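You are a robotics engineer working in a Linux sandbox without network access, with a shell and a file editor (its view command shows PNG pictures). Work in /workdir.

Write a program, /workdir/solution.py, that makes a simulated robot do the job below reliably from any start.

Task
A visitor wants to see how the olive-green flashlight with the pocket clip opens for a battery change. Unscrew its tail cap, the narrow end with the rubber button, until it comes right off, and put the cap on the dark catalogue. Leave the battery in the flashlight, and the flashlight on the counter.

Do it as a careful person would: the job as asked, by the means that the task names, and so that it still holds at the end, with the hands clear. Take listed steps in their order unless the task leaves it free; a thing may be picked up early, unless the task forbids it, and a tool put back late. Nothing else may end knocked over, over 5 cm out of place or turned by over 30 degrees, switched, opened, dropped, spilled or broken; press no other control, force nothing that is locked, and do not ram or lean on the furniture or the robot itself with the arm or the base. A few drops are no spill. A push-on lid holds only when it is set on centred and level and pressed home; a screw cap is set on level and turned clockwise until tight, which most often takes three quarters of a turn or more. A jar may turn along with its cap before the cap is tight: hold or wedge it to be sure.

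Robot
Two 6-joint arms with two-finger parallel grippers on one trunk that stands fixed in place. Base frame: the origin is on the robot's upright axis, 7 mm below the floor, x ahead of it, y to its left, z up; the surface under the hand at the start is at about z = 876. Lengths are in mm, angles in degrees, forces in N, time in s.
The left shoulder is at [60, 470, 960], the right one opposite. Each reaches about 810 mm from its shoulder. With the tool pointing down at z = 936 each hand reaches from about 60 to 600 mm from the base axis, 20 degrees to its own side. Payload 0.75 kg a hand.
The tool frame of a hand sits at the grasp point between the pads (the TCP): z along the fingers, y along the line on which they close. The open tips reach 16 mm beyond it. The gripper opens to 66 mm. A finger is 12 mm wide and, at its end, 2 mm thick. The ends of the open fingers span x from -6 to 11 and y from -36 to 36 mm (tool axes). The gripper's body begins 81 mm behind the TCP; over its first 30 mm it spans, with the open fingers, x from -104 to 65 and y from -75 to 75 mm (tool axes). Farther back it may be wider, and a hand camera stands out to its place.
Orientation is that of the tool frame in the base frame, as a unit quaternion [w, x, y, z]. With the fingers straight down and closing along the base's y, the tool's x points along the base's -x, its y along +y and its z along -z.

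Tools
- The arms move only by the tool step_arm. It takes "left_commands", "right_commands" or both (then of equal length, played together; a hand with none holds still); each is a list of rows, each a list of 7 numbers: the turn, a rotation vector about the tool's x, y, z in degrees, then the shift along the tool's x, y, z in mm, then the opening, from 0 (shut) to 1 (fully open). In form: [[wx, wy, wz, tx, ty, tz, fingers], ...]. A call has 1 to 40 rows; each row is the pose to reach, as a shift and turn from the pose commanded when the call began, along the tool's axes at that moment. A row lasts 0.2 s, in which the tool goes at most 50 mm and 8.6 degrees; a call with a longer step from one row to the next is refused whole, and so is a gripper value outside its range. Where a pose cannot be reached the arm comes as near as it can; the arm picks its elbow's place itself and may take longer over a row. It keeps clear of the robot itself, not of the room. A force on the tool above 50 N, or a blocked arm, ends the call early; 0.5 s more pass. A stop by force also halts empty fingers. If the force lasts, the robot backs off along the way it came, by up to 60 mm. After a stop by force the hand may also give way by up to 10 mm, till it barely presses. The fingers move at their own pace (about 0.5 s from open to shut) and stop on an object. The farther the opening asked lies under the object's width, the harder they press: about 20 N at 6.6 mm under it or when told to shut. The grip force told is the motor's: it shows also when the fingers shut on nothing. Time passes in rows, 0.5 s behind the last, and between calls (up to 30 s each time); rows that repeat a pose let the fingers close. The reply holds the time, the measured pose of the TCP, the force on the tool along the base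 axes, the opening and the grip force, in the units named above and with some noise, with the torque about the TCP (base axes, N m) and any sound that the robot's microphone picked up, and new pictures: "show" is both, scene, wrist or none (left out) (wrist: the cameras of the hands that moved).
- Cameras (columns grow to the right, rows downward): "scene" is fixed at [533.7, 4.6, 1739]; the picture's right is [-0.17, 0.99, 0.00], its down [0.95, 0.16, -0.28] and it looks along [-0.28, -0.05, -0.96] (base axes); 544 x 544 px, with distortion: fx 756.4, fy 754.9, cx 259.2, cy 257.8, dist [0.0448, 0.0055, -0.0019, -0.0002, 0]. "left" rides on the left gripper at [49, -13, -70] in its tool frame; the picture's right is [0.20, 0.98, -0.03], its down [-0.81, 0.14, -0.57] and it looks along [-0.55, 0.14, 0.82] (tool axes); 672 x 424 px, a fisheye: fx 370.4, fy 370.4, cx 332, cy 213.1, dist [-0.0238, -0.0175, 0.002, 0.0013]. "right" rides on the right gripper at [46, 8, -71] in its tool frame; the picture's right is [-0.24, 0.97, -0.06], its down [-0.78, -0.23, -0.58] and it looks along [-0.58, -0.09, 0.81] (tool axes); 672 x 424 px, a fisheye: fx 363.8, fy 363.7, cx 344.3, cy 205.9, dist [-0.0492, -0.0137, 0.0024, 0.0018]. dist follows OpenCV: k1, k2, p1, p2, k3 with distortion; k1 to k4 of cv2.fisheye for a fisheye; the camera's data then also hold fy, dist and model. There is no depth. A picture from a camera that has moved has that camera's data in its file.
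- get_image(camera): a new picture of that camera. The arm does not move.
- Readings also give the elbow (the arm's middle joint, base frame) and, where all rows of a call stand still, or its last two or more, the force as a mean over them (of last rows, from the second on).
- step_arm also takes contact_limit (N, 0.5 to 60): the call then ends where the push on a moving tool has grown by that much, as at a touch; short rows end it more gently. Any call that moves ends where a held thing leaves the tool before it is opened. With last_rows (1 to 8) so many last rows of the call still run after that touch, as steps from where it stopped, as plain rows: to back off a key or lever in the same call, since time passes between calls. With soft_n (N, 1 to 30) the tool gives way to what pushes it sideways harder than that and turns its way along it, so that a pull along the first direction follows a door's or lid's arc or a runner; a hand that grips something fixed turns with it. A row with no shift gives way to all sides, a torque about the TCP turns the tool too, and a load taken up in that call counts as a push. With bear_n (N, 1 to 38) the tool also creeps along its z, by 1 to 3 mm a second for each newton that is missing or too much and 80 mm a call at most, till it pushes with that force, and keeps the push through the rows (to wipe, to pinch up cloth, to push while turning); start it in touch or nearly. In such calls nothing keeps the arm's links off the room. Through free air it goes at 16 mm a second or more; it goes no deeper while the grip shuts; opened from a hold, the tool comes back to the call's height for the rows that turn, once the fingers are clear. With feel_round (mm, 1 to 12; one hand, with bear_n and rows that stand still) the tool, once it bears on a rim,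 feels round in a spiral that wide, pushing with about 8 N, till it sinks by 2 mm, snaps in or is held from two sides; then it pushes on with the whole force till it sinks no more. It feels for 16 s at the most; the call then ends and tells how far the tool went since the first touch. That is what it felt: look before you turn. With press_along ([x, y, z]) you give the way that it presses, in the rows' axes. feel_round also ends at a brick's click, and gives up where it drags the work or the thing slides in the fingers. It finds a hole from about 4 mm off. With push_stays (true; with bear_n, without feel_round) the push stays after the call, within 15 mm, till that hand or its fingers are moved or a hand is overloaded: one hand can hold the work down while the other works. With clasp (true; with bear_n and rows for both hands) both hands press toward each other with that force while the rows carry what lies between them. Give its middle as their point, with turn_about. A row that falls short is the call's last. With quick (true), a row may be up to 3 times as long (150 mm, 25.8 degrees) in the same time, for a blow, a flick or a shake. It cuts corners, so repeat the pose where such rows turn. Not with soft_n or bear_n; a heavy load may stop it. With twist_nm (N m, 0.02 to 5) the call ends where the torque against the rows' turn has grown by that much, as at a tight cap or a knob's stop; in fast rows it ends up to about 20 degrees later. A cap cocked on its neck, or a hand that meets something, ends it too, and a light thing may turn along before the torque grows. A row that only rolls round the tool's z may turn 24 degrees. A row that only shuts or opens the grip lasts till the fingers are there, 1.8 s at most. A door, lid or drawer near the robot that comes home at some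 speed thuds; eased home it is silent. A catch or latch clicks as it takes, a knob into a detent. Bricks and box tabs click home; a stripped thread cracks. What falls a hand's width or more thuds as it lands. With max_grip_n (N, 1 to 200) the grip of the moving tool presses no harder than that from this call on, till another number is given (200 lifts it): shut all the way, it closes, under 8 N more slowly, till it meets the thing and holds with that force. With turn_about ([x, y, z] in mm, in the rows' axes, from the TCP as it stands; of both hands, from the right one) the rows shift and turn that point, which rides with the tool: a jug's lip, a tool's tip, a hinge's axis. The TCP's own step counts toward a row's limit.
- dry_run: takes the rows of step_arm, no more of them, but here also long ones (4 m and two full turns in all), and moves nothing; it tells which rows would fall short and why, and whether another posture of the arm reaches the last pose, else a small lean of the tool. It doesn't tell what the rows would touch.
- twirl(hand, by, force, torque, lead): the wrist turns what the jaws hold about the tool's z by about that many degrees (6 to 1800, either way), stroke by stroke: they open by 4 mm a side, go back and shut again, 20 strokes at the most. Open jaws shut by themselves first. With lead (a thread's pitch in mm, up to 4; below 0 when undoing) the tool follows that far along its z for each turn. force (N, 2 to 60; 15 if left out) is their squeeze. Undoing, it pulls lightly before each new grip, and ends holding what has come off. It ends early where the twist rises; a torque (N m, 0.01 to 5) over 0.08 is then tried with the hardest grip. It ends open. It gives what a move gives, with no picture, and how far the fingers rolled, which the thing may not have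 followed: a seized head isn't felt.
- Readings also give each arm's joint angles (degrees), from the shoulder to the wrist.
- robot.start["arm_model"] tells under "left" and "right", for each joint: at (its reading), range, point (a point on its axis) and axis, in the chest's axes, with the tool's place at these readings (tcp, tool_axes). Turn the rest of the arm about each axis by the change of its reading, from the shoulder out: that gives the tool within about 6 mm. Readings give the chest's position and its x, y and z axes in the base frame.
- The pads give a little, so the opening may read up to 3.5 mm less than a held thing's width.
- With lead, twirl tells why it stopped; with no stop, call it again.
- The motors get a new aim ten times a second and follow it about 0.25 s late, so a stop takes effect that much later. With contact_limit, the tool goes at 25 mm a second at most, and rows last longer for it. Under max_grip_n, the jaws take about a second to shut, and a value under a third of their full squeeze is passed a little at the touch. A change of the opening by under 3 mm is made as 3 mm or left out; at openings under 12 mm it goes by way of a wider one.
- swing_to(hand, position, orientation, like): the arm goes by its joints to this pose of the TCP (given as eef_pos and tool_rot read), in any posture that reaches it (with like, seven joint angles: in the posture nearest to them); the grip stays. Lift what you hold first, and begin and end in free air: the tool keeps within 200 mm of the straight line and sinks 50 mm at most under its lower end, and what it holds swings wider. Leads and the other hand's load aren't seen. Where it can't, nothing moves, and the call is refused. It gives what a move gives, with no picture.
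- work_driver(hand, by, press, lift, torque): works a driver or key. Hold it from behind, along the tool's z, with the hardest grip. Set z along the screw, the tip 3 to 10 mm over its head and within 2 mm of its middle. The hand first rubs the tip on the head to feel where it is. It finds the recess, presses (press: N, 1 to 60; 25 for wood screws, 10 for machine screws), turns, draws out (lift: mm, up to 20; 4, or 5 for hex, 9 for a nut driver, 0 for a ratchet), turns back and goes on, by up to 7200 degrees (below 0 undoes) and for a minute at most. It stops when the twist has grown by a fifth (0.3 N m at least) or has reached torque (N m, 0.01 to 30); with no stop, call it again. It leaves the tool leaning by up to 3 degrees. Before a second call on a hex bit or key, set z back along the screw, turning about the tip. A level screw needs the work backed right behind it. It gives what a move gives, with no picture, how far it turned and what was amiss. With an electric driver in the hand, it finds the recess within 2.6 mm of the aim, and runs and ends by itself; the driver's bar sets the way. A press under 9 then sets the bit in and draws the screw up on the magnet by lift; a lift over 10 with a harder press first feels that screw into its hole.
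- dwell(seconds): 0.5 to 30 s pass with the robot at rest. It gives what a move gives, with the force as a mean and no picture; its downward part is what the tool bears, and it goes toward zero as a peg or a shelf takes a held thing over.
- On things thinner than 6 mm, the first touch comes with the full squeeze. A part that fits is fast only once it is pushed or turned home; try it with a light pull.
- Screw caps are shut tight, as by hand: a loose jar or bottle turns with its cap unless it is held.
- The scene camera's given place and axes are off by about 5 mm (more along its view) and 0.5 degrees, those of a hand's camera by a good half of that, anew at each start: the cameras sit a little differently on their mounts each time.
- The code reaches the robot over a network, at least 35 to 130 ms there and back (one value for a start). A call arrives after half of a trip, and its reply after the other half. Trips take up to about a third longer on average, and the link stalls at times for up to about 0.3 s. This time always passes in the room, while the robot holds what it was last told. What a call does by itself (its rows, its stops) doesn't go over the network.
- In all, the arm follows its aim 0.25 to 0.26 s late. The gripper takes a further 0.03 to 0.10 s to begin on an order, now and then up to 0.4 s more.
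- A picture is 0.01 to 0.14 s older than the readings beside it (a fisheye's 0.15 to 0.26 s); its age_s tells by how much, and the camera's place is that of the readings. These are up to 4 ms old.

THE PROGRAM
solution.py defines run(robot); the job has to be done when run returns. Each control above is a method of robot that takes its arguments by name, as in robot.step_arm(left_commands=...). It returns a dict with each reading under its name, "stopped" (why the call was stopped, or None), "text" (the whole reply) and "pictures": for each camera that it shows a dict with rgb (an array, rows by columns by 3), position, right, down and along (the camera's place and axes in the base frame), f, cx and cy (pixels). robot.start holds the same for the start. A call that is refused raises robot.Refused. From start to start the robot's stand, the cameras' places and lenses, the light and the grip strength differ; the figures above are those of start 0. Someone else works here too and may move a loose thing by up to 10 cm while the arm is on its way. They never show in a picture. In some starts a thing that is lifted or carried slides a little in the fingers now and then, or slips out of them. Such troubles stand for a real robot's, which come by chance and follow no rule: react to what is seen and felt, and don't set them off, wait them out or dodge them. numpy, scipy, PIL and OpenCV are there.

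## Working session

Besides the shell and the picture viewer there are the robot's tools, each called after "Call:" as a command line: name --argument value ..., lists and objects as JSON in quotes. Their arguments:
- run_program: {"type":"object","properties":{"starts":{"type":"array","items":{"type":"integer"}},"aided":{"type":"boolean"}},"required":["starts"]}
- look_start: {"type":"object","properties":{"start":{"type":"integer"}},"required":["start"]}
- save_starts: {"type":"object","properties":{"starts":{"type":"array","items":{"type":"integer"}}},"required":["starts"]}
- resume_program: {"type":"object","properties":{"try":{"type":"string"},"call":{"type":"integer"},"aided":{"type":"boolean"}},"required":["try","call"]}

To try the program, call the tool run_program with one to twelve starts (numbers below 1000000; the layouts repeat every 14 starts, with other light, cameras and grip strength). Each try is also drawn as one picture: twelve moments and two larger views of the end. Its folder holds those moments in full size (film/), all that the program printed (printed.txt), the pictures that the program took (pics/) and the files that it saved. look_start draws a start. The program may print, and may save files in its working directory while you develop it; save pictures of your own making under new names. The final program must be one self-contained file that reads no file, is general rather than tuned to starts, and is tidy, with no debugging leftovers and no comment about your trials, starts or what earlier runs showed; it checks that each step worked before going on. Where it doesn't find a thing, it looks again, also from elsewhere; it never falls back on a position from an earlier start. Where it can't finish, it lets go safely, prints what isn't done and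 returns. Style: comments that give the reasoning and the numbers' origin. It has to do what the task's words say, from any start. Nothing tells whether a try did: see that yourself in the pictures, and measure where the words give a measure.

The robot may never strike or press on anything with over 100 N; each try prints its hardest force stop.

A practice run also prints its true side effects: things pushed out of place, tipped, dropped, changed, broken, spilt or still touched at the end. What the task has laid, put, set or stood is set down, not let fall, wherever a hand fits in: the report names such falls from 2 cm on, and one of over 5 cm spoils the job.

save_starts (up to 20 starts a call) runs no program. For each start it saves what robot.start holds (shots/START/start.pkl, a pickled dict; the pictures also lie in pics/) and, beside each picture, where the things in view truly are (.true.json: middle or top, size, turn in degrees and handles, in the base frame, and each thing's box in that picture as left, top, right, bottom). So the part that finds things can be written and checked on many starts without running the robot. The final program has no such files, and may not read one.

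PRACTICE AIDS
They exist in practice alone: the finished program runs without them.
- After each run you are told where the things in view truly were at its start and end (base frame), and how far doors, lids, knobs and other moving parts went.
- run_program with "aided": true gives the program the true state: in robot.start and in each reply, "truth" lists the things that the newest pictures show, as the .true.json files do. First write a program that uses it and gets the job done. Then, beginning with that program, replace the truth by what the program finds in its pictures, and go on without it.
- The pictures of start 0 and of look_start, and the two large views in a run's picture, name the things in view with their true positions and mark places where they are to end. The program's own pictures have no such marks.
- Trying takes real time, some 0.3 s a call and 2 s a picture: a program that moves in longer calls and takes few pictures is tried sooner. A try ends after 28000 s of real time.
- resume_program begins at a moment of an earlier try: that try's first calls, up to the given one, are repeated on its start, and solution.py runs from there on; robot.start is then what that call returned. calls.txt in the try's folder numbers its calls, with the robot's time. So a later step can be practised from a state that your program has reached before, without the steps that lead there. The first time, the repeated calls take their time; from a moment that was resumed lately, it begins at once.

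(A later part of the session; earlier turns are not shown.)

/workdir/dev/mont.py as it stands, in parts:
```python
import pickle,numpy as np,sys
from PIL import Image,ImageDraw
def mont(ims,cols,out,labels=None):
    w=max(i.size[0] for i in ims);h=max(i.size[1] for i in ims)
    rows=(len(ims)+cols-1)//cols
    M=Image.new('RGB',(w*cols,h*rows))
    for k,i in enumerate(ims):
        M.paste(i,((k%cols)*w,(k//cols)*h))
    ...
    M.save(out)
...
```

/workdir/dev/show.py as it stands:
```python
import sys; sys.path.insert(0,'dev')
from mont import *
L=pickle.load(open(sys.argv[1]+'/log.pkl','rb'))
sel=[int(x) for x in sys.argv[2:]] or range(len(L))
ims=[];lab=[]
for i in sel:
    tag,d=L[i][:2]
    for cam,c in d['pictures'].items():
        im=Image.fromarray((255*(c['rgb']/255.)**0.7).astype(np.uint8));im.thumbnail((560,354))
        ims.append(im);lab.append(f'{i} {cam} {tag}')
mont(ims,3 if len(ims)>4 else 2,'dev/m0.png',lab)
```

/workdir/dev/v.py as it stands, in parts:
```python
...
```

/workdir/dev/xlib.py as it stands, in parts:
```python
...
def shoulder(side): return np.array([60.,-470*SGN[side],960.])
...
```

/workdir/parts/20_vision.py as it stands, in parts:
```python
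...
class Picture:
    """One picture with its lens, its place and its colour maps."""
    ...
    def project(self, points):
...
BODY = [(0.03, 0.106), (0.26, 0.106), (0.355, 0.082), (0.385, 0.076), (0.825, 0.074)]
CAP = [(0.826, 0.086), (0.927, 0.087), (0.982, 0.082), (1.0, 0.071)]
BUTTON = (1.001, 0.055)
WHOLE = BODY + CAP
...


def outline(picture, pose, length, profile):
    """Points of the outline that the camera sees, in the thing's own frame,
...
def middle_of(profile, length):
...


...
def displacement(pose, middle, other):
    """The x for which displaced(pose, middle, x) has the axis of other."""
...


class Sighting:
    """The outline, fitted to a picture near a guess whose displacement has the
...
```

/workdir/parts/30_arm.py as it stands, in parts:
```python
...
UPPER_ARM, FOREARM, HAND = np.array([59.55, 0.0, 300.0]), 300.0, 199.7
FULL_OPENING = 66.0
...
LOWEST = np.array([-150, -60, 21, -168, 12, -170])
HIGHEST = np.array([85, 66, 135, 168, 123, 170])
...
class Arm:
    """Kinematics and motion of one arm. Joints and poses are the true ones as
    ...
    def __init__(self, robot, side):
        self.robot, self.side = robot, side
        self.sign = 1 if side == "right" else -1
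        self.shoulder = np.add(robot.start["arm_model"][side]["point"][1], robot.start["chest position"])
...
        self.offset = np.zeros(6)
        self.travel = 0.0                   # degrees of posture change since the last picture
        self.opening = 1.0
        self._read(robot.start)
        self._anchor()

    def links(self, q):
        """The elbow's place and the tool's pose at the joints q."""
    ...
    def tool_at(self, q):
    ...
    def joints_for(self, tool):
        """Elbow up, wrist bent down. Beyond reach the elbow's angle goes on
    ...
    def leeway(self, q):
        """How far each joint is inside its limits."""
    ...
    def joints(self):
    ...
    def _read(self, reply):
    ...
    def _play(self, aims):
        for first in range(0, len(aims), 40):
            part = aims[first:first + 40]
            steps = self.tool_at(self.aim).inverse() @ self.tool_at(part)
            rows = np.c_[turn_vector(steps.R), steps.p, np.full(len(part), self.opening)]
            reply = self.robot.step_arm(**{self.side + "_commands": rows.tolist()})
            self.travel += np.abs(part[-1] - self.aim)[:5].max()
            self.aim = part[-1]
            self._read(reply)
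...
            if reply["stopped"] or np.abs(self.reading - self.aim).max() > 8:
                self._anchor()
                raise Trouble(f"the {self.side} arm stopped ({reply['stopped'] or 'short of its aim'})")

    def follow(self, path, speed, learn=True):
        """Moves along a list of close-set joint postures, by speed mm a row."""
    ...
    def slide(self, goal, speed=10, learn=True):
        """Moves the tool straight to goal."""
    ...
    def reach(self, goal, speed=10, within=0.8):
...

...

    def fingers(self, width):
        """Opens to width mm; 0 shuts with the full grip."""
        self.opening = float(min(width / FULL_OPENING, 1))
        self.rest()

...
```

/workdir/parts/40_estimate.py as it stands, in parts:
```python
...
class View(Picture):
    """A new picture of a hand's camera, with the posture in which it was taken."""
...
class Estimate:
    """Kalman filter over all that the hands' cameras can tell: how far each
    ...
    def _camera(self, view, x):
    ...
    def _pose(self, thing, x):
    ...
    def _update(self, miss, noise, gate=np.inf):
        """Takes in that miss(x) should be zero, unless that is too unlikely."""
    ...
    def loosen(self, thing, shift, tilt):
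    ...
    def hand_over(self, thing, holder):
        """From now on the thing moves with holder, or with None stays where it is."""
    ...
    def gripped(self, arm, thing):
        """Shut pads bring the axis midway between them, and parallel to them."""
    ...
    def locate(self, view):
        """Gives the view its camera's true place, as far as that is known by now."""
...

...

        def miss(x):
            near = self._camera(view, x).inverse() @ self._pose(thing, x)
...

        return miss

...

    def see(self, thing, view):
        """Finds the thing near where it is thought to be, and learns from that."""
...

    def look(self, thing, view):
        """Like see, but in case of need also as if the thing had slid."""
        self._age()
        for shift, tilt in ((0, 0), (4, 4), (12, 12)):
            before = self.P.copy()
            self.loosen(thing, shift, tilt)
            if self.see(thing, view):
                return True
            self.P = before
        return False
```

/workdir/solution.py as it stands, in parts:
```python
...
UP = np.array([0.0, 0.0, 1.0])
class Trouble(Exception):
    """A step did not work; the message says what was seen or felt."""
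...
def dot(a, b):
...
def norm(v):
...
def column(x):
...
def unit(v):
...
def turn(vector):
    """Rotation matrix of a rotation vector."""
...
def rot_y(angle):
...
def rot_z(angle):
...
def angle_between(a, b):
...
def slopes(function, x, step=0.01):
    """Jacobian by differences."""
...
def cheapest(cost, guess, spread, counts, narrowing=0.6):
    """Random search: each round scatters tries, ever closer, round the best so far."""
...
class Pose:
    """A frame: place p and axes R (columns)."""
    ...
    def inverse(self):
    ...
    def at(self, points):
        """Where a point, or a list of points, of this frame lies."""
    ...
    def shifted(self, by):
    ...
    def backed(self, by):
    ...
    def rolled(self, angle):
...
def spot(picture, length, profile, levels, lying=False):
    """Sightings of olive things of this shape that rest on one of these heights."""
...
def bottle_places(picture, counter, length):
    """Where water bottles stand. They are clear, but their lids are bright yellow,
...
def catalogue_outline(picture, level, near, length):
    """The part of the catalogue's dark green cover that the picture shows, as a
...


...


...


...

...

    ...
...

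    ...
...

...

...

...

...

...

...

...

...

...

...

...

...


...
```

View /workdir/dev/m0.png

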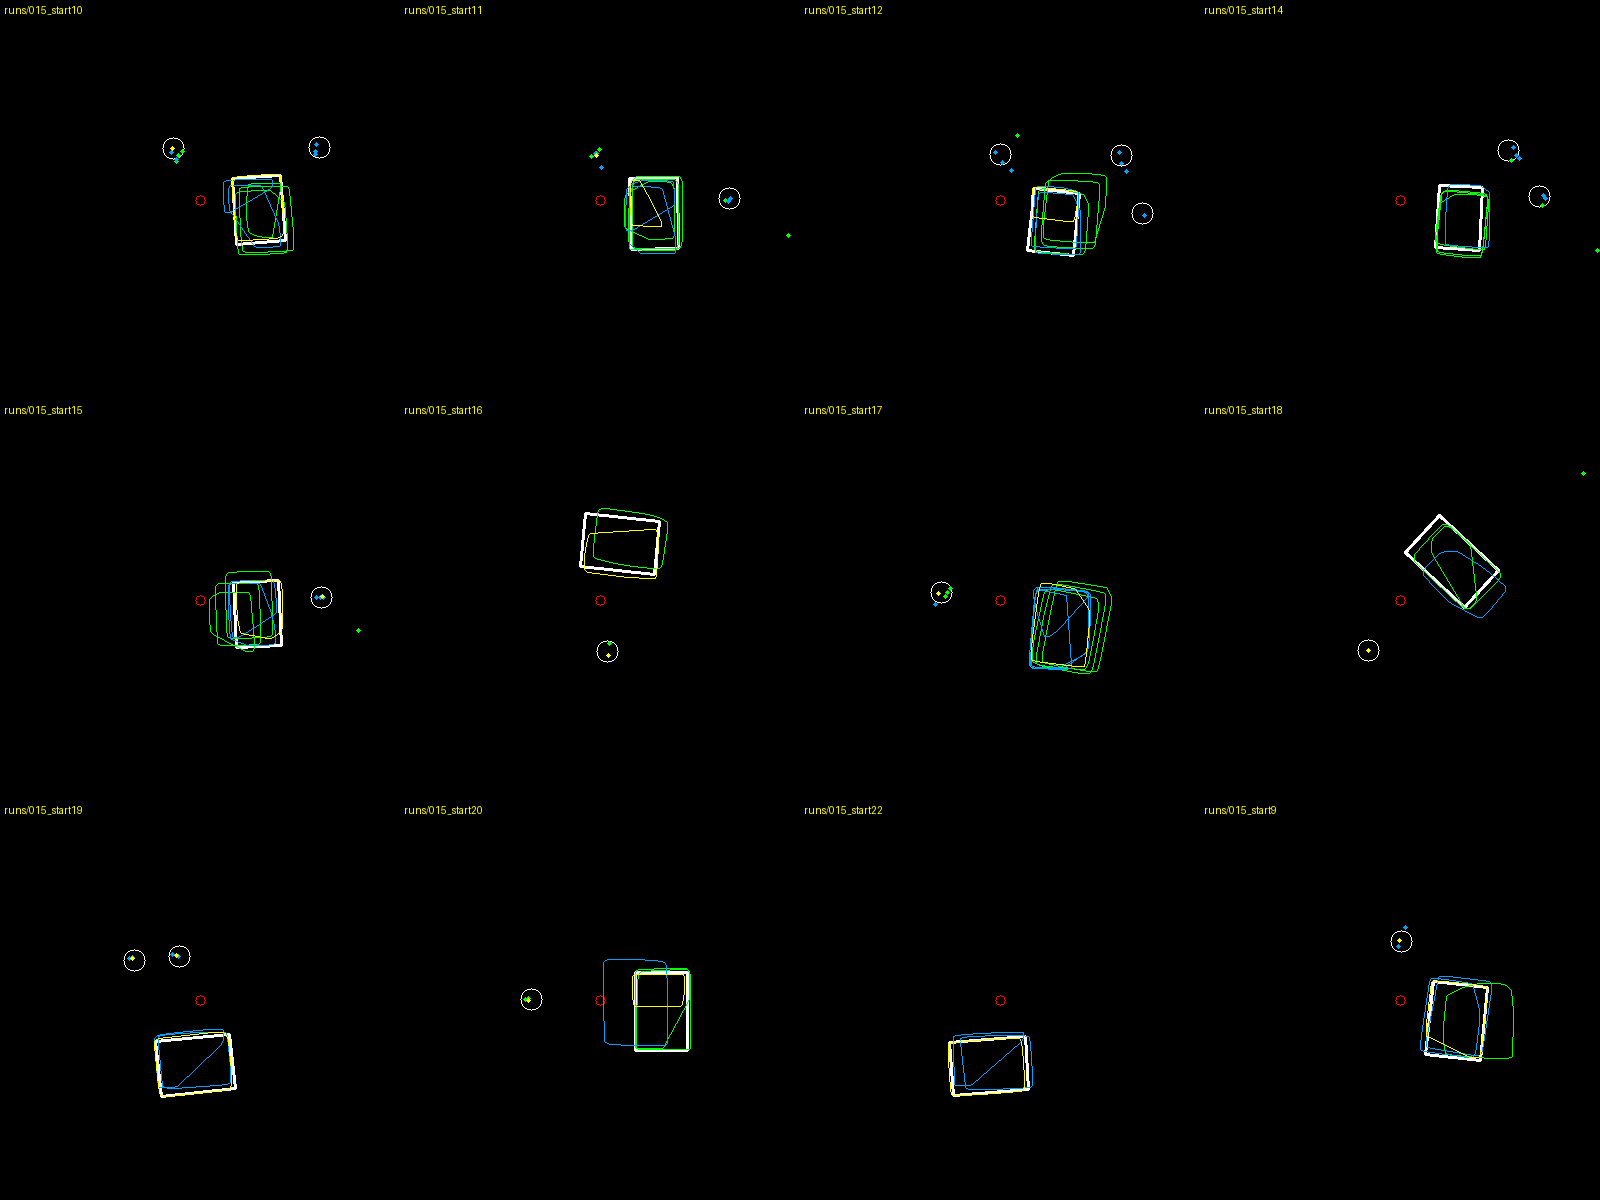

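```bash
cd /workdir && cat > parts/50_plan.py <<'E'
# ---------------------------------------------------------------- planning

# Balls (x, y, z, radius; tool frame) round the open fingers and round the rest
# of the hand: rail, motor, camera and bracket, after the sizes in the robot's data.
FINGER_BALLS = np.array([[2, side * y, z, r] for side in (-1, 1)
                         for y, z, r in ((35, 6, 10), (40, -22, 15), (46, -55, 22))], float)
HAND_BALLS = np.array([[0, -48, -92, 30], [0, 48, -92, 30], [0, 0, -105, 40], [0, 0, -155, 38],
                       [52, 0, -88, 32], [-87, 0, -115, 36]], float)
CAMERA = np.array([50.0, 0, -72])
GAZE = rot_y(-20) @ UP              # the camera sees this way past the fingers
STAND_OFF = 65                      # a grip is approached from this far along the fingers
ROLL = 145                          # a stroke rolls the wrist from +ROLL to -ROLL
RAISED = np.array([0.0, -15, 50, 0, 90, 0])     # hand 40 cm over the shoulder, drawn in


def grip_pose(height, lean, azimuth):
    """The tool in a thing's frame: on its axis, leaning from it toward azimuth.
    The camera is on the lower side, where it sees the most of the thing."""
    return Pose(UP * height, rot_z(azimuth) @ rot_y(lean) @ np.diag([1.0, -1, -1]))


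def moved_balls(pose, balls):
    centres = pose.at(balls[:, :3])
    return np.concatenate([centres, np.broadcast_to(balls[:, 3:], centres.shape[:-1] + (1,))], -1)


def ball_gaps(balls, others):
    """For each ball the gap to the nearest of the others."""
    a, b = balls[..., :3], others[..., :3]
    square = column(dot(a, a)) + dot(b, b)[..., None, :] - 2 * a @ b.swapaxes(-1, -2)
    return (np.sqrt(np.abs(square)) - others[..., None, :, 3]).min(-1) - balls[..., 3]


def pinch(room, easy):
    """A cost that is 0 with easy room, 1 with none, and steep beyond."""
    return np.sum(np.maximum(1 - room / easy, 0) ** 2 + 30 * np.maximum(-room / easy, 0), axis=-1)


class Planner:
    """Chooses grips, postures and paths that keep clear of what is known to be there."""

    def __init__(self, estimate, counter, clearings, bottles):
        self.things = [thing for thing in (estimate.body, estimate.cap) if thing.local]
        self.length, self.counter, self.clearings = estimate.length, counter, clearings
        # Upright posts (place, radius, top): the robot's mast, and each bottle's
        # body and neck with 15 mm to spare.
        self.posts = [(np.array([-90, 0]), 70, 3000)] + [
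            (place, radius * self.length + 15, counter + top * self.length + 15)
            for place in bottles for radius, top in ((0.24, 1.3), (0.12, 1.55))]

    def thing_balls(self, thing):
        low, high = thing.profile[0][0] * self.length + 10, thing.profile[-1][0] * self.length - 12
        balls = [[0, 0, height, 15] for height in np.linspace(low, high, 1 + int((high - low) / 20))]
        return moved_balls(thing.local, np.array(balls))

    def balls(self, arm, q, loaded=True):
        loads = [self.thing_balls(thing) for thing in self.things if loaded and thing.holder is arm]
        fingers = FINGER_BALLS * ([1, 0.5, 1, 1] if loads else 1)
        elbow, tool = arm.links(q)
        balls = moved_balls(tool, np.concatenate([[[0, 0, -HAND, 42]] * 6, HAND_BALLS, fingers, *loads]))
        balls[..., :6, :3] += (elbow - tool.backed(HAND).p)[..., None, :] * column(np.linspace(0, 1, 6))
        return balls

    def others(self, arm):
        """The other arm, and the things that this one doesn't hold."""
        loose = [self.thing_balls(thing) for thing in self.things if not thing.holder]
        return np.concatenate([self.balls(arm.other, arm.other.joints), *loose])

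    def gaps(self, balls, others):
        z, radius = balls[..., 2], balls[..., 3]
        gaps = np.minimum(z - radius - self.counter, ball_gaps(balls, others))
        for place, width, top in self.posts:
            gaps = np.minimum(gaps, np.maximum(norm(balls[..., :2] - place) - width, z - top) - radius)
        return gaps

    def cost(self, arm, q, others, loaded=True):
        balls = self.balls(arm, q, loaded)
        # Mugs and glasses of up to 11 cm are hard to see, so they are taken to
        # stand everywhere but round the flashlight's place and on the catalogue.
        free = balls[..., 2] - self.counter - 110
        for place, radius in self.clearings:
            free = np.maximum(free, radius - norm(balls[..., :2] - place[:2]))
        return (pinch(arm.leeway(q), np.array([10, 10, 14, 20, 10, 12]))
                + pinch(self.gaps(balls, others), 40) + 0.1 * pinch(free - balls[..., 3], 30)
                # Near the waist's axis a small miss of the wrist swings the whole arm.
                + pinch(norm(balls[..., :1, :2] - arm.shoulder[:2]) - 100, 60))

    def route(self, arm, goal):
        """A path of joint postures, by three stops, that keeps an open flashlight's tail up."""
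        start, others = arm.joints, self.others(arm)
        blend = np.array([np.interp(np.linspace(0, 4, 33), range(5), e) for e in np.eye(5)]).T
        straight = np.linspace(start, goal, 5)

        def path(detours):
            return blend @ straight + blend[:, 1:4] @ detours.reshape(-1, 3, 6)

        def cost(detours):
            q = path(detours)
            tool = arm.tool_at(q)
            toll = 1 + 3 * self.cost(arm, q, others)
            for thing in self.things:
                if thing.holder is arm and thing.profile is not CAP:
                    toll += (np.maximum(angle_between(tool.R @ thing.local.z, UP) - 20, 0) / 12) ** 2
            way = norm(np.diff(tool.p, axis=1)) + 2 * norm(np.diff(q, axis=1))
            return dot(way, toll[:, 1:] + toll[:, :-1])

        overhead = (RAISED - straight[1:4]) * [0, 1, 1, 0, 0, 0]
        guesses = np.outer([0, 0.3, 0.6, 1], overhead.ravel())
        best = path(cheapest(cost, guesses, 14, [150] * 12, narrowing=0.8))[0]
        gaps = self.gaps(self.balls(arm, best), others).min(1)
        if gaps.min() < min(0, gaps[0] - 3) or arm.leeway(best).min() < min(-1, arm.leeway(start).min()):
            raise Trouble(f"no clear way for the {arm.side} arm")
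        return best[1:]

    def lookout(self, arm, point, distance):
        """A posture from which the hand's camera looks steeply down at point."""
        others = self.others(arm)

        def cost(q):
            tool = arm.tool_at(q)
            sight = point - tool.at(CAMERA)
            return ((angle_between(sight, tool.R @ GAZE) / 8) ** 2 + ((norm(sight) - distance) / 40) ** 2
                    + ((angle_between(sight, -UP) - 35) / 25) ** 2 + (norm(q - arm.joints) / 200) ** 2
                    + 3 * self.cost(arm, q, others))

        return cheapest(cost, arm.joints, np.array([40, 25, 25, 40, 30, 100]), [1200] * 8)

    def grip(self, arm, pose, height, leans, azimuths=None):
        """The best grip on a thing at pose, as near to the first of leans as is
        easy, with room to come from the stand-off and to lift. Also its cost and lean."""
        others = self.balls(arm.other, arm.other.joints, loaded=False)
        azimuths = np.arange(0, 360, 7.5) if azimuths is None else azimuths
        lean, azimuth = (a.ravel() for a in np.meshgrid(leans, azimuths))
        tool = pose @ grip_pose(height, lean, azimuth)
        postures = [arm.joints_for(each) for each in (tool, tool.backed(STAND_OFF), tool.shifted(UP * 40))]
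        cost = (sum(self.cost(arm, q, others, loaded=False) + (norm(q - postures[0]) / 90) ** 2 for q in postures)
                + ((lean - leans[0]) / 40) ** 2 + (postures[0][:, 5] / 150) ** 2)
        best = np.argmin(cost)
        return grip_pose(height, lean[best], azimuth[best]), cost[best], lean[best]

    def landing(self, arm, local, foot, places, costs, tilts):
        """The tool pose that sets the point foot of a held thing on one of the places."""
        others = self.others(arm)
        which, spin, tilt = (a.ravel() for a in np.meshgrid(range(len(places)), np.arange(0, 360, 10), tilts))
        # A tilt toward the shoulder lengthens the reach.
        hinge = unit(np.cross(places[which] - arm.shoulder, UP))
        tool = Pose(places[which], turn(hinge * column(tilt)) @ rot_z(spin)) @ Pose(-foot) @ local.inverse()
        low, high = arm.joints_for(tool), arm.joints_for(tool.shifted(UP * 40))
        cost = (self.cost(arm, low, others, loaded=False) + self.cost(arm, high, others, loaded=False)
                + np.asarray(costs)[which] + (tilt / 10) ** 2 + (norm(high - arm.joints) / 250) ** 2)
        best = np.argmin(cost)
        return Pose(tool.p[best], tool.R[best]), cost[best]

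    def meeting(self, worker, body, home, errand):
        """Where the other hand is to take the flashlight by its head, so that the
        worker can turn the cap from straight above it and go on to the posture
        errand. Gives the flashlight's pose there and the other hand's grip."""
        helper = worker.other
        on_cap = grip_pose(self.length, 0, 0)

        def choice(x):
            pose = Pose(x[..., :3], turn(x[..., 3:5] @ np.eye(3)[:2]) @ rot_z(x[..., 5]))
            return pose, grip_pose(HEAD_GRIP * self.length, x[..., 6], x[..., 7])

        def cost(x):
            pose, grip = choice(x)
            holding, coming = (helper.joints_for((pose @ grip).backed(back)) for back in (0, STAND_OFF))
            giving, leaving, turning, over = (worker.joints_for((pose @ each).backed(back))
                                              for each in (body.local.inverse(), on_cap) for back in (0, STAND_OFF))
            turning[:, 5], over[:, 5] = ROLL, -ROLL
            giver, taker = self.balls(worker, giving, False), self.balls(helper, holding, False)
            return (sum(self.cost(helper, q, giver, False) for q in (holding, coming))
                    + sum(self.cost(worker, q, taker, False) for q in (giving, leaving, turning, over, errand))
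                    + sum(pinch(q[:, 4:5] - LOWEST[4], 25) for q in (holding, coming, giving, turning))
                    + (norm(x[:, 3:5]) / 22) ** 2 + ((x[:, 6] - 85) / 12) ** 2
                    + norm(pose.p - home) / 250)

        guess = [320, 0, self.counter + 170, 0, 0, 0, 85, 0]
        spread = np.array([90, 110, 50, 12, 12, 150, 6, 150])
        return choice(cheapest(cost, guess, spread, [3000] + [700] * 13, narrowing=0.72))


E
python3 - <<'E'
s=open('parts/30_arm.py').read()
s=s.replace("""            self._read(reply)
            if reply["stopped"]""","""            self._read(reply)
            self.other._read(reply)
            if reply["stopped"]""")
s=s.replace("""        self.offset = np.zeros(6)
""","""        self.other = None
        self.offset = np.zeros(6)
""")
s=s.replace('''    def fingers(self, width):''','''    def roll_to(self, angle):
        """Turns the hand about its own axis; rising angles are clockwise seen from the wrist."""
        self.follow(np.linspace(self.joints, np.r_[self.joints[:5], self.sign * angle], 9)[1:], 40, learn=False)

    def fingers(self, width):''')
open('parts/30_arm.py','w').write(s)
s=open('parts/20_vision.py').read()
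s=s.replace("WHOLE = BODY + CAP\n","WHOLE = BODY + CAP\nHEAD_GRIP = 0.15                    # the middle of the head, which is the widest part\n")
open('parts/20_vision.py','w').write(s)
E
cat > parts/60_job.py <<'E'
# ---------------------------------------------------------------- the job

class Job:
    def __init__(self, robot):
        self.robot = robot
        self.arms = left, right = Arm(robot, "left"), Arm(robot, "right")
        left.other, right.other = right, left
        self.estimate = Estimate(self.arms)
        self.body, self.cap = self.estimate.body, self.estimate.cap
        self.overviews = []                 # pictures that show the surroundings
        self.home = None                    # where the flashlight stood
        self.catalogue = None               # its outline
        self.worker = None                  # the hand that fetches the flashlight and turns the cap

    @property
    def length(self):
        return self.estimate.length

    def located(self, picture):
        return self.estimate.locate(picture) if isinstance(picture, View) else picture

    def scene(self):
        return Picture(self.robot.get_image(camera="scene")["pictures"]["scene"])

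    def planner(self, spare=0):
        """A planner for things as they are known now; spare raises the counter."""
        bottles = []
        for picture in self.overviews:
            for place in bottle_places(self.located(picture), self.home[2], self.length):
                same = [group for group in bottles if norm(np.mean(group, 0) - place) < 70]
                if same:
                    same[0].append(place)
                else:
                    bottles.append([place])
        clearings = [(self.home, 90)]
        if self.catalogue is not None:
            clearings.append((self.catalogue.mean(0), 110))
        return Planner(self.estimate, self.home[2] + spare, clearings,
                       [np.median(group, 0) for group in bottles])

    def go(self, arm, goal, spare=0):
        """Takes the arm round all that is in the way to a posture or a tool pose."""
        q = arm.joints_for(goal) if isinstance(goal, Pose) else goal
        arm.follow(self.planner(spare).route(arm, q), 30 if arm.opening == 0 else 40)

    # ------------------------------------------------------------ looking

    def sweep(self, arm, waists):
        """Pictures of the counter from high up, with the camera rolled to the top."""
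        views = []
        arm.follow(np.linspace(arm.joints, np.r_[arm.joints[0], RAISED[1:]], 20)[1:], 40)
        for waist in waists:
            arm.follow(np.linspace(arm.joints, np.r_[waist, RAISED[1:5], 165], 20)[1:], 40)
            views.append(View(arm))
        return views

    def survey(self):
        """Finds the standing flashlight: first ahead and where the arms point, then all round."""
        for all_round in (False, True):
            for arm in self.arms:
                waists = np.arange(70, -141, -30) if all_round else np.arange(55, min(-36, arm.joints[0] - 30), -30)
                self.overviews += self.sweep(arm, waists[::-1])
            self.overviews.append(self.scene())
            # Any counter height is tried at which these arms could work.
            found = [sighting for picture in self.overviews
                     for sighting in spot(picture, self.length, WHOLE, np.arange(780, 1081, 20))
                     if min(norm(sighting.pose.p - arm.shoulder) for arm in self.arms) < 850]

            def votes(one):
                return one.support + sum((each.support * each.cover) ** 2 for each in found
                                         if norm(each.pose.p - one.pose.p) < 130) * 5

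            for sighting in sorted(found, key=votes, reverse=True)[:3]:
                if self.confirm(sighting, found):
                    return
        raise Trouble("the olive flashlight was not found")

    def confirm(self, sighting, found):
        """Takes a closer look at a sighting, with the hand that is to do the work."""
        self.estimate.__init__(self.arms)
        self.body, self.cap = self.estimate.body, self.estimate.cap
        self.estimate.place(self.body, Pose(sighting.pose.p), 50, 0.1)
        for each in sorted(found, key=lambda each: -each.support):
            if isinstance(each.picture, View) and each.support > 0.6:
                self.estimate.take_in(self.body, each)
        self.home = self.body.pose.p
        self.find_catalogue(self.overviews)
        self.choose_worker()
        # The counter's height is at first as unsure as the flashlight's size.
        for distance, spare in ((330, 50), (230, 20)):
            middle = self.body.pose.at(self.estimate.middle(self.body))
            self.go(self.worker, self.planner(spare).lookout(self.worker, middle, distance), spare)
            view = View(self.worker)
            if not self.follow_with_eyes(self.body, view):
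                return False
            self.overviews.append(view)
            self.home = self.body.pose.p
        self.find_catalogue(self.overviews)
        return True

    def follow_with_eyes(self, thing, view):
        return self.estimate.look(thing, view)

    def look(self, arm, thing):
        if not self.follow_with_eyes(thing, View(arm)):
            raise Trouble(f"the {thing.name} is not where it was")

    def find_catalogue(self, pictures):
        """Keeps the fullest outline; far and slanting views count less."""
        best = 0
        for picture in map(self.located, pictures):
            hull = catalogue_outline(picture, self.home[2] + CATALOGUE * self.length, self.home, self.length)
            if hull is not None:
                worth = cv2.contourArea(np.float32(hull)) / (200 + norm(hull.mean(0) - picture.pose.p[:2]))
                if worth > best:
                    best, self.catalogue = worth, hull
        return best > 0

    def cap_places(self):
        """Places well inside the catalogue's outline, and a cost for being near its edge."""
        hull = np.float32(self.catalogue)
        low, high = hull.min(0), hull.max(0)
        grid = np.mgrid[low[0]:high[0]:14, low[1]:high[1]:14].reshape(2, -1).T
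        depth = np.array([cv2.pointPolygonTest(hull, (float(x), float(y)), True) for x, y in grid])
        keep = depth >= min(32, depth.max())
        level = np.full(keep.sum(), self.home[2] + CATALOGUE * self.length)
        return np.c_[grid[keep], level], ((depth.max() - depth[keep]) / 30) ** 2

    def cap_landing(self, arm, local):
        return self.planner().landing(arm, local, UP * CAP[0][0] * self.length, *self.cap_places(), (0, 7, 14, 21))

    def turning_grip(self):
        """The finger tips, 16 mm long, end 3.5 mm short of the cap's rim."""
        return grip_pose(CAP[0][0] * self.length + 19.5, 0, 0)

    def fetching_grip(self, arm):
        return self.planner().grip(arm, self.body.pose, CAP[0][0] * self.length + 15, np.arange(0, 71, 5))

    def choose_worker(self):
        def cost(arm):
            lay = 0 if self.catalogue is None else self.cap_landing(arm, self.turning_grip().inverse())[1]
            return self.fetching_grip(arm)[1] + min(lay, 25)

        self.worker = min(self.arms, key=cost)

    # ------------------------------------------------------------ handling

    def close_in(self, arm, thing, grip, rolls=()):
        """Brings the open fingers round the thing, steering by pictures. Views with
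        the hand rolled tell how the camera sits against the fingers."""
        self.go(arm, (thing.pose @ grip).backed(STAND_OFF))
        here = arm.joints
        planner = self.planner()
        for roll in rolls:
            swept = np.linspace(here, here + [0, 0, 0, 0, 0, arm.sign * roll], 8)
            if arm.leeway(swept).min() > 0 and planner.gaps(planner.balls(arm, swept), planner.others(arm)).min() > 10:
                arm.follow(swept[-1:], 40, learn=False)
                self.look(arm, thing)
        arm.roll_to(arm.sign * here[5])
        for back in (28, 0):
            self.look(arm, thing)
            arm.reach((thing.pose @ grip).backed(back), within=1.5)
        self.look(arm, thing)
        arm.reach(thing.pose @ grip)

    def shut_on(self, arm, thing):
        arm.fingers(0)
        if not 0.1 * self.length < arm.width < 0.26 * self.length:
            raise Trouble(f"the {arm.side} hand shut to {arm.width:.0f} mm, which doesn't fit the {thing.name}")
        self.estimate.loosen(thing, 1, 1)
        self.estimate.gripped(arm, thing)

    def let_go(self, arm):
        arm.fingers(FULL_OPENING)
        arm.slide(arm.tool.backed(STAND_OFF), 15)

    def set_down(self, arm, thing, tool):
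        """Lowers in small steps till the hand stays behind its aim, then lets go."""
        arm.slide(tool.shifted(UP * 22))
        arm.reach(tool.shifted(UP * 12), 5)
        for height in np.arange(9.5, -25, -2.5):
            arm.slide(tool.shifted(UP * height), 5, learn=False)
            if arm.tool.p[2] - tool.p[2] - height > 3:
                break
        else:
            raise Trouble(f"the {thing.name} met nothing to stand on")
        self.estimate.hand_over(thing, None)
        self.let_go(arm)

    # ------------------------------------------------------------ the steps

    def fetch(self):
        worker, body = self.worker, self.body
        self.close_in(worker, body, self.fetching_grip(worker)[0], rolls=(-60, 60))
        self.home = body.pose.p
        self.shut_on(worker, body)
        self.estimate.hand_over(body, worker)
        worker.slide(worker.tool.shifted(UP * 40))
        self.look(worker, body)

    def pass_on(self):
        worker, helper, body = self.worker, self.worker.other, self.body
        errand = worker.joints_for(self.cap_landing(worker, self.turning_grip().inverse())[0])
        pose, grip = self.planner().meeting(worker, body, self.home, np.clip(errand, LOWEST, HIGHEST))
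        self.go(worker, pose @ body.local.inverse())
        self.look(worker, body)
        self.close_in(helper, body, grip)
        self.shut_on(helper, body)
        self.estimate.hand_over(body, helper)
        self.let_go(worker)
        self.estimate.loosen(body, 1, 1)
        self.look(helper, body)

    def unscrew(self):
        pass


CATALOGUE = 0.064
E
cat > dev/debug.py <<'E'


# ======== dev only
import pickle,time,traceback
np.set_printoptions(precision=1,suppress=True,linewidth=200)
DBG=dict(log=[],out=open('dbg.txt','w'),truth=[],clock=0,n=0,sights=[],t0=time.time())
def say(*a): print(f"[{DBG['n']} {DBG['clock']:.0f}s]",*a,file=DBG['out'],flush=True)
class Spy:
    def __init__(s,r): s.r=r;s.start=r.start;s.Refused=r.Refused
    def __getattr__(s,n):
        def f(**k):
            DBG['n']+=1
            d=getattr(s.r,n)(**k)
            DBG['clock']=d.get('clock',DBG['clock'])
            if n=='get_image':
                DBG['log'].append((str(DBG['n']),d,None));DBG['truth']=d.get('truth',[])
            elif d['stopped'] or 'sound' in d['text'] or 'short' in d['text']: say('!!',n,d['stopped'],[l for l in d['text'].split('\n') if not l.startswith(('left_','right_','chest','clock'))])
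            return d
        return f
def tru(name,near=None):
    c=[t for t in DBG['truth'] if t['name']==name]
    if near is not None: c=[t for t in c if norm(np.array(t['centre'])-near)<160]
    return c[0] if c else None
def wrap(cls,name,after=None,before=None):
    f=getattr(cls,name)
    def g(self,*a,**k):
        if before: before(self,*a,**k)
        r=f(self,*a,**k)
        if after: after(self,r,*a,**k)
        return r
    setattr(cls,name,g)
def _sight(s,r,*a,**k): DBG['last']=s
wrap(Sighting,'__init__',_sight)
def _see0(e,thing,view): DBG['guess']=thing.pose
def _see(e,r,thing,view):
    s=DBG['last'];t=tru('slim clip flashlight' if thing is e.body else 'tail cap',thing.pose.at(e.middle(thing)))
    c=thing.pose.at(UP*e.length*(0.412 if thing is e.body else 0.913))
    it=view.arm.tool.inverse()@thing.pose
    say(f"  see#{len(DBG['sights'])} {view.arm.side[0]} {thing.name[:3]} {'ok' if r else 'NO'} {s.support:.2f}/{s.cover:.2f} inn",displacement(DBG['guess'],s.middle,s.pose),f'L {e.length:.1f} tilt {angle_between(thing.pose.z,UP):.0f}',*(('err',c-t['centre'],t['tilt']) if t else ()))
    pts,n=outline(s.picture,s.pose,s.length,s.profile)
    DBG['sights'].append(([i for i,l in enumerate(DBG['log']) if any(c is view.data for c in l[1]['pictures'].values())][0],s.picture.project(s.pose.at(pts)) if len(pts) else np.zeros((0,2)),bool(r),s.support))
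wrap(Estimate,'see',_see,_see0)
wrap(Arm,'settle',lambda a,r,q,*x,**k: say('  settle',a.side[0],(a.tool.inverse()@a.tool_at(q)).p,'q',a.joints.round()))
wrap(Arm,'fingers',lambda a,r,w: say('  fingers',a.side[0],round(w),'->',a.width,'F',a.force))
wrap(Job,'go',lambda j,r,a,*x,**k: say(' go',a.side[0],a.tool.p.round(),'q',a.joints.round()))
wrap(Planner,'grip',lambda p,r,a,*x,**k: say(' grip',a.side[0],f'cost {r[1]:.1f} lean {r[2]}'))
wrap(Planner,'landing',lambda p,r,a,*x,**k: say(' landing',a.side[0],r[0].p.round(),f'cost {r[1]:.1f} lean {angle_between(r[0].z,-UP):.0f}'))
wrap(Planner,'meeting',lambda p,r,*x,**k: say(' meeting',r[0].p.round(),f'tilt {angle_between(r[0].z,UP):.0f} lean {angle_between(r[1].z,-UP):.0f}'))
for _n in 'survey confirm fetch pass_on unscrew lay_cap take_back stand set_down recover regrip_cap check'.split():
    if hasattr(Job,_n): wrap(Job,_n,None,lambda j,*a,_n=_n,**k: say(_n.upper()))
_run=run
def run(robot):
    try: _run(Spy(robot))
    except Exception: say(traceback.format_exc());print('EXC',traceback.format_exc()[-200:])
    finally:
        say('real',round(time.time()-DBG['t0']),'cpu',round(time.process_time()))
        pickle.dump(DBG['log'],open('log.pkl','wb'));pickle.dump(DBG['sights'],open('sights.pkl','wb'))
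E
cat > dev/e8.py <<'E'
def run(robot):
    j=Job(robot);j.survey();j.fetch();j.pass_on()
    w,h,body=j.worker,j.worker.other,j.body
    grip=j.turning_grip();grip=grip.rolled(ROLL-w.sign*w.joints_for(body.pose@grip)[5])
    j.close_in(w,body,grip,rolls=(-240,-120))
    def state(tag):
        robot.get_image(camera=h.side)
        b=tru('slim clip flashlight');c=tru('tail cap',body.pose.p+UP*100)
        gap=norm(np.array(c['centre'])-b['centre']) if b and c else -1
        say(tag,'rel',body.pose.inverse().at(w.tool.p),'F',w.force,h.force,'w',w.width,h.width,f'gap {gap:.1f}',[(t['centre'],t['yaw'],t['tilt']) for t in (b,c) if t])
        return gap
    g0=state('start')
    for k in range(9):
        w.fingers(0);state('shut')
        w.roll_to(-ROLL);state('turned')
        t=w.tool
        for d in (4,8,12):
            w.slide(t.backed(d),5,learn=False);g=state(f'pull{d}')
        if g>g0+11:
            w.slide(t.backed(30),5);state('off');View(w);w.slide(t.backed(70),5);state('off');View(w);break
        w.slide(t,5,learn=False);state('back')
        w.fingers(44);w.roll_to(ROLL);j.look(w,body);w.reach(body.pose@grip)
E
python3 - <<'E'
s=open('/workdir/parts/40_estimate.py').read()
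old=s[s.index("    def see(self"):s.index("    def look(self")]
new='''    def _miss(self, thing, view, seen, length):
        """As a function of the state: how far the thing lies from seen, a pose that
        was fitted with this length. A longer one farther off would look the same."""
        middle = middle_of(thing.profile, length)

        def miss(x):
            near = self._camera(view, x).inverse() @ self._pose(thing, x)
            return displacement(seen, middle, view.pose @ Pose(near.p * length / x[self.LENGTH], near.R))

        return miss

    def take_in(self, thing, sighting):
        # Right sightings pass this gate in 9999 of 10000 cases (chi-square of five).
        return self._update(self._miss(thing, sighting.picture, sighting.pose, sighting.length),
                            sighting.doubt, gate=26)

    def see(self, thing, view):
        """Finds the thing near where it is thought to be, and learns from that."""
        effect = slopes(self._miss(thing, self.locate(view), thing.pose, self.length), self.x)
        sighting = Sighting(view, thing.pose, effect @ self.P @ effect.T + np.eye(5), self.length, thing.profile)
        return sighting.sound and self.take_in(thing, sighting)

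'''
open('/workdir/parts/40_estimate.py','w').write(s.replace(old,new))
E
cat > dev/sights.py <<'E'
import sys; sys.path.insert(0,'dev')
from mont import *
import cv2
L=pickle.load(open(sys.argv[1]+'/log.pkl','rb'));S=pickle.load(open(sys.argv[1]+'/sights.pkl','rb'))
sel=[int(x) for x in sys.argv[2:]] or range(len(S))
ims=[];lab=[];size=200 if len(sel)>12 else 330
for i in sel:
    k,px,ok,sup=S[i];(cam,c),=L[k][1]['pictures'].items()
    im=(255*(c['rgb']/255.)**0.55).astype(np.uint8)
    if not len(px): px=np.array([[0,0],[671,423.]])
    m=(px.min(0)+px.max(0))/2;h=(px.max(0)-px.min(0)).max()/2+25;z=size/(2*h)
    im=cv2.warpAffine(im,np.array([[z,0,-(m[0]-h)*z],[0,z,-(m[1]-h)*z]]),(size,size))
    for u in (px-m+h)*z: cv2.circle(im,tuple(int(round(x)) for x in u),1 if size>200 else 0,(255,0,0),-1)
    ims.append(Image.fromarray(im));lab.append(f'{i} p{k} {cam[0]} {ok} {sup:.2f}')
mont(ims,7 if len(sel)>12 else min(4,len(ims)),'dev/m0.png',lab)
E
cat parts/[1-6]*.py dev/e8.py dev/debug.py > solution.py; (cd /tmp && python3 -c "import sys;sys.path.insert(0,'/workdir');import solution")
```

```text
(no output)
```

Call:
run_program --starts '[0]' --aided true

```text
start 0: the program ran to its end; ended at 83 s after 50 calls; force stops 0; side effects: finch was pushed out of place; finch/cap is still touched; picture: runs/016_start0/film.png
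truly, at the start (base frame, mm): slim clip flashlight middle [490.0, -44.0, 929.0], turned -14.0 degrees; finch flashlight tail switch middle [490.0, -44.0, 1008.0], slid to -0.0 (shut 0.0, open 2.0); tail cap middle [490.0, -44.0, 995.0], turned -14.0 degrees; bound catalogue middle [437.0, -221.0, 880.0], turned -93.0 degrees; lid middle [502.0, -461.0, 1071.0], turned -103.0 degrees; water bottle middle [502.0, -461.0, 975.0], turned -103.0 degrees; lid middle [638.0, -369.0, 1071.0], turned -58.0 degrees; water bottle middle [638.0, -369.0, 975.0], turned -58.0 degrees
truly, at the end (base frame, mm): slim clip flashlight middle [376.0, -89.0, 1064.0], turned -22.0 degrees; tail cap middle [362.0, -109.0, 1125.0], turned -22.0 degrees; finch flashlight tail switch middle [359.0, -113.0, 1137.0], slid to -0.0 (shut 0.0, open 2.0); finch flashlight pocket clip middle [367.0, -109.0, 1084.0], turned to -0.0 degrees (shut 0.0, open 6.0); bound catalogue middle [437.0, -221.0, 880.0], turned -93.0 degrees; lid middle [638.0, -369.0, 1071.0], turned -58.0 degrees; spec card middle [708.0, -77.0, 910.0], turned -91.0 degrees; water bottle middle [502.0, -461.0, 975.0], turned -103.0 degrees; water bottle middle [638.0, -369.0, 975.0], turned -58.0 degrees; spec card middle [713.0, -242.0, 910.0], turned -90.0 degrees; slim fluted flashlight middle [768.0, -72.0, 964.0], turned -91.0 degrees; tail cap middle [791.0, -73.0, 1022.0], turned -91.0 degrees
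truly, parts that move: finch flashlight tail switch slides from 0 (shut) to 2 (open) mm: -0 at the start, -0 to -0 on the way, -0 at the end; flashlights drawer slides from 0 (shut) to 353 (open) mm: 43.9 at the start, 43.9 to 43.9 on the way, 43.9 at the end; finch flashlight pocket clip turns from 0 (shut) to 6 (open) degrees: -0 at the start, -0 to -0 on the way, -0 at the end
EXC ok(worker, body)
    ~~~~~~~~~^^^^^^^^^^^^^^
  File "solution.py", line 1070, in look
    raise Trouble(f"the {thing.name} is not where it was")
<run_path>.Trouble: the flashlight is not where it was
```

```bash
cd /workdir && cat $(ls -d runs/* | tail -1)/dbg.txt | cut -c1-220
```

```text
[2 2s] SURVEY
[21 34s] CONFIRM
[21 34s]  landing l [ 380. -188.  898.] cost 322.1 lean 21
[21 34s]  grip l cost 1.1 lean 40
[21 34s]  landing r [ 439. -223.  900.] cost 1.5 lean 0
[21 34s]  grip r cost 0.4 lean 25
[22 40s]  go r [ 525. -191. 1131.] q [ 17.  24.  55.  41.  82. 161.]
[23 40s]   see#0 r fla ok 0.81/0.84 inn [-8.3  0.7 -8.3 -0.6  0.7] L 131.4 tilt 0 err [-2.4 -1.9  2. ] 0
[24 42s]  go r [ 517. -129. 1067.] q [ 23.  33.  52.  44.  81. 152.]
[25 42s]   see#1 r fla ok 0.79/0.85 inn [-3.6  4.7 -2.3 -0.6 -0.5] L 130.6 tilt 0 err [-5.8  0.4  4.2] 0
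[25 42s] FETCH
[25 42s]  grip r cost 0.4 lean 20
[26 49s]  go r [ 467.  -61. 1059.] q [45. 36. 39.  0. 86.  0.]
[28 52s]   see#2 r fla ok 0.85/0.76 inn [ 5.5  5.1  9.3  0.6 -1.5] L 131.0 tilt 0 err [-5.4  3.3  4.6] 0
[30 56s]   see#3 r fla ok 0.95/0.83 inn [ 1.4 -1.4  0.8 -0.1 -0.5] L 130.6 tilt 0 err [-6.3  3.3  6.1] 0
[32 59s]   see#4 r fla ok 0.76/0.80 inn [ 0.8  0.4  0.2  0.1 -0.6] L 130.5 tilt 0 err [-6.6  3.3  6.2] 0
[37 66s]   settle r [-0.6 -0.8  1.5] q [45. 38. 41.  0. 82.  0.]
[38 66s]   see#5 r fla ok 0.73/0.76 inn [ 0.4  0.7  0.4  0.3 -0.3] L 130.5 tilt 0 err [-6.4  3.3  5.9] 0
[39 68s]   settle r [ 0.2 -0.1 -0.4] q [46. 40. 43. -1. 78.  1.]
[40 68s]   see#6 r fla ok 0.71/0.78 inn [ 0.2 -0.1 -0.7  0.1 -0.1] L 130.6 tilt 0 err [-6.5  3.2  5.9] 0
[45 75s]   settle r [ 0.5 -0.4  0.4] q [45. 39. 44. -0. 77.  1.]
[46 76s]   fingers r 0 -> 22.0 F [19.8 19.6  4. ]
[48 79s]   see#7 r fla ok 0.59/0.61 inn [0.3 0.2 0.9 0.1 0. ] L 130.5 tilt 1 err [-7.5  2.4  6.1] 1
[48 79s] PASS_ON
[48 79s]  landing r [ 404. -214.  909.] cost 1.3 lean 0
[48 79s]  meeting [ 382.  -71. 1011.] tilt 22 lean 84
[49 83s]  go r [ 354. -109. 1132.] q [53. -5. 92. -6. 52. 18.]
[50 83s]   see#8 r fla NO 0.53/0.31 inn [ 0.6  0.2  0.1 -0.1  0.1] L 130.5 tilt 22 err [-6.8  1.5  4. ] 22
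[50 83s]   see#9 r fla NO 0.52/0.31 inn [ 1.2  0.7 -0.2 -0.4  0.3] L 130.5 tilt 22 err [-6.8  1.5  4. ] 22
[50 83s]   see#10 r fla NO 0.13/0.39 inn [-15.5  -9.6  -7.9  17.2 -11.9] L 130.5 tilt 22 err [-6.8  1.5  4. ] 22
[50 83s] Traceback (most recent call last):
  File "solution.py", line 1257, in run
    try: _run(Spy(robot))
         ~~~~^^^^^^^^^^^^
  File "solution.py", line 1184, in run
    j=Job(robot);j.survey();j.fetch();j.pass_on()
                                      ~~~~~~~~~^^
  File "solution.py", line 1232, in g
    r=f(self,*a,**k)
  File "solution.py", line 1170, in pass_on
    self.look(worker, body)
    ~~~~~~~~~^^^^^^^^^^^^^^
  File "solution.py", line 1070, in look
    raise Trouble(f"the {thing.name} is not where it was")
<run_path>.Trouble: the flashlight is not where it was

[50 83s] real 83 cpu 8
```

```bash
cd /workdir && cat > dev/ol.py <<'E'
exec(open('/workdir/dev/v.py').read())
L=pickle.load(open(sys.argv[1]+'/log.pkl','rb'))
ims=[];lab=[]
for i in map(int,sys.argv[2:]):
    (cam,c),=L[i][1]['pictures'].items();p=Picture(c)
    for im in ((255*(c['rgb']/255.)**0.55).astype(np.uint8),np.dstack([np.clip(p.yellow*500+64,0,255),p.olive*255,np.clip(p.green*500+128,0,255)]).astype(np.uint8)):
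        im=Image.fromarray(im);im.thumbnail((560,354));ims.append(im);lab.append(f'{i} {cam}')
mont(ims,2,'dev/m0.png',lab)
E
python3 dev/ol.py runs/016_start0 -2 -1
```

```text
(no output)
```

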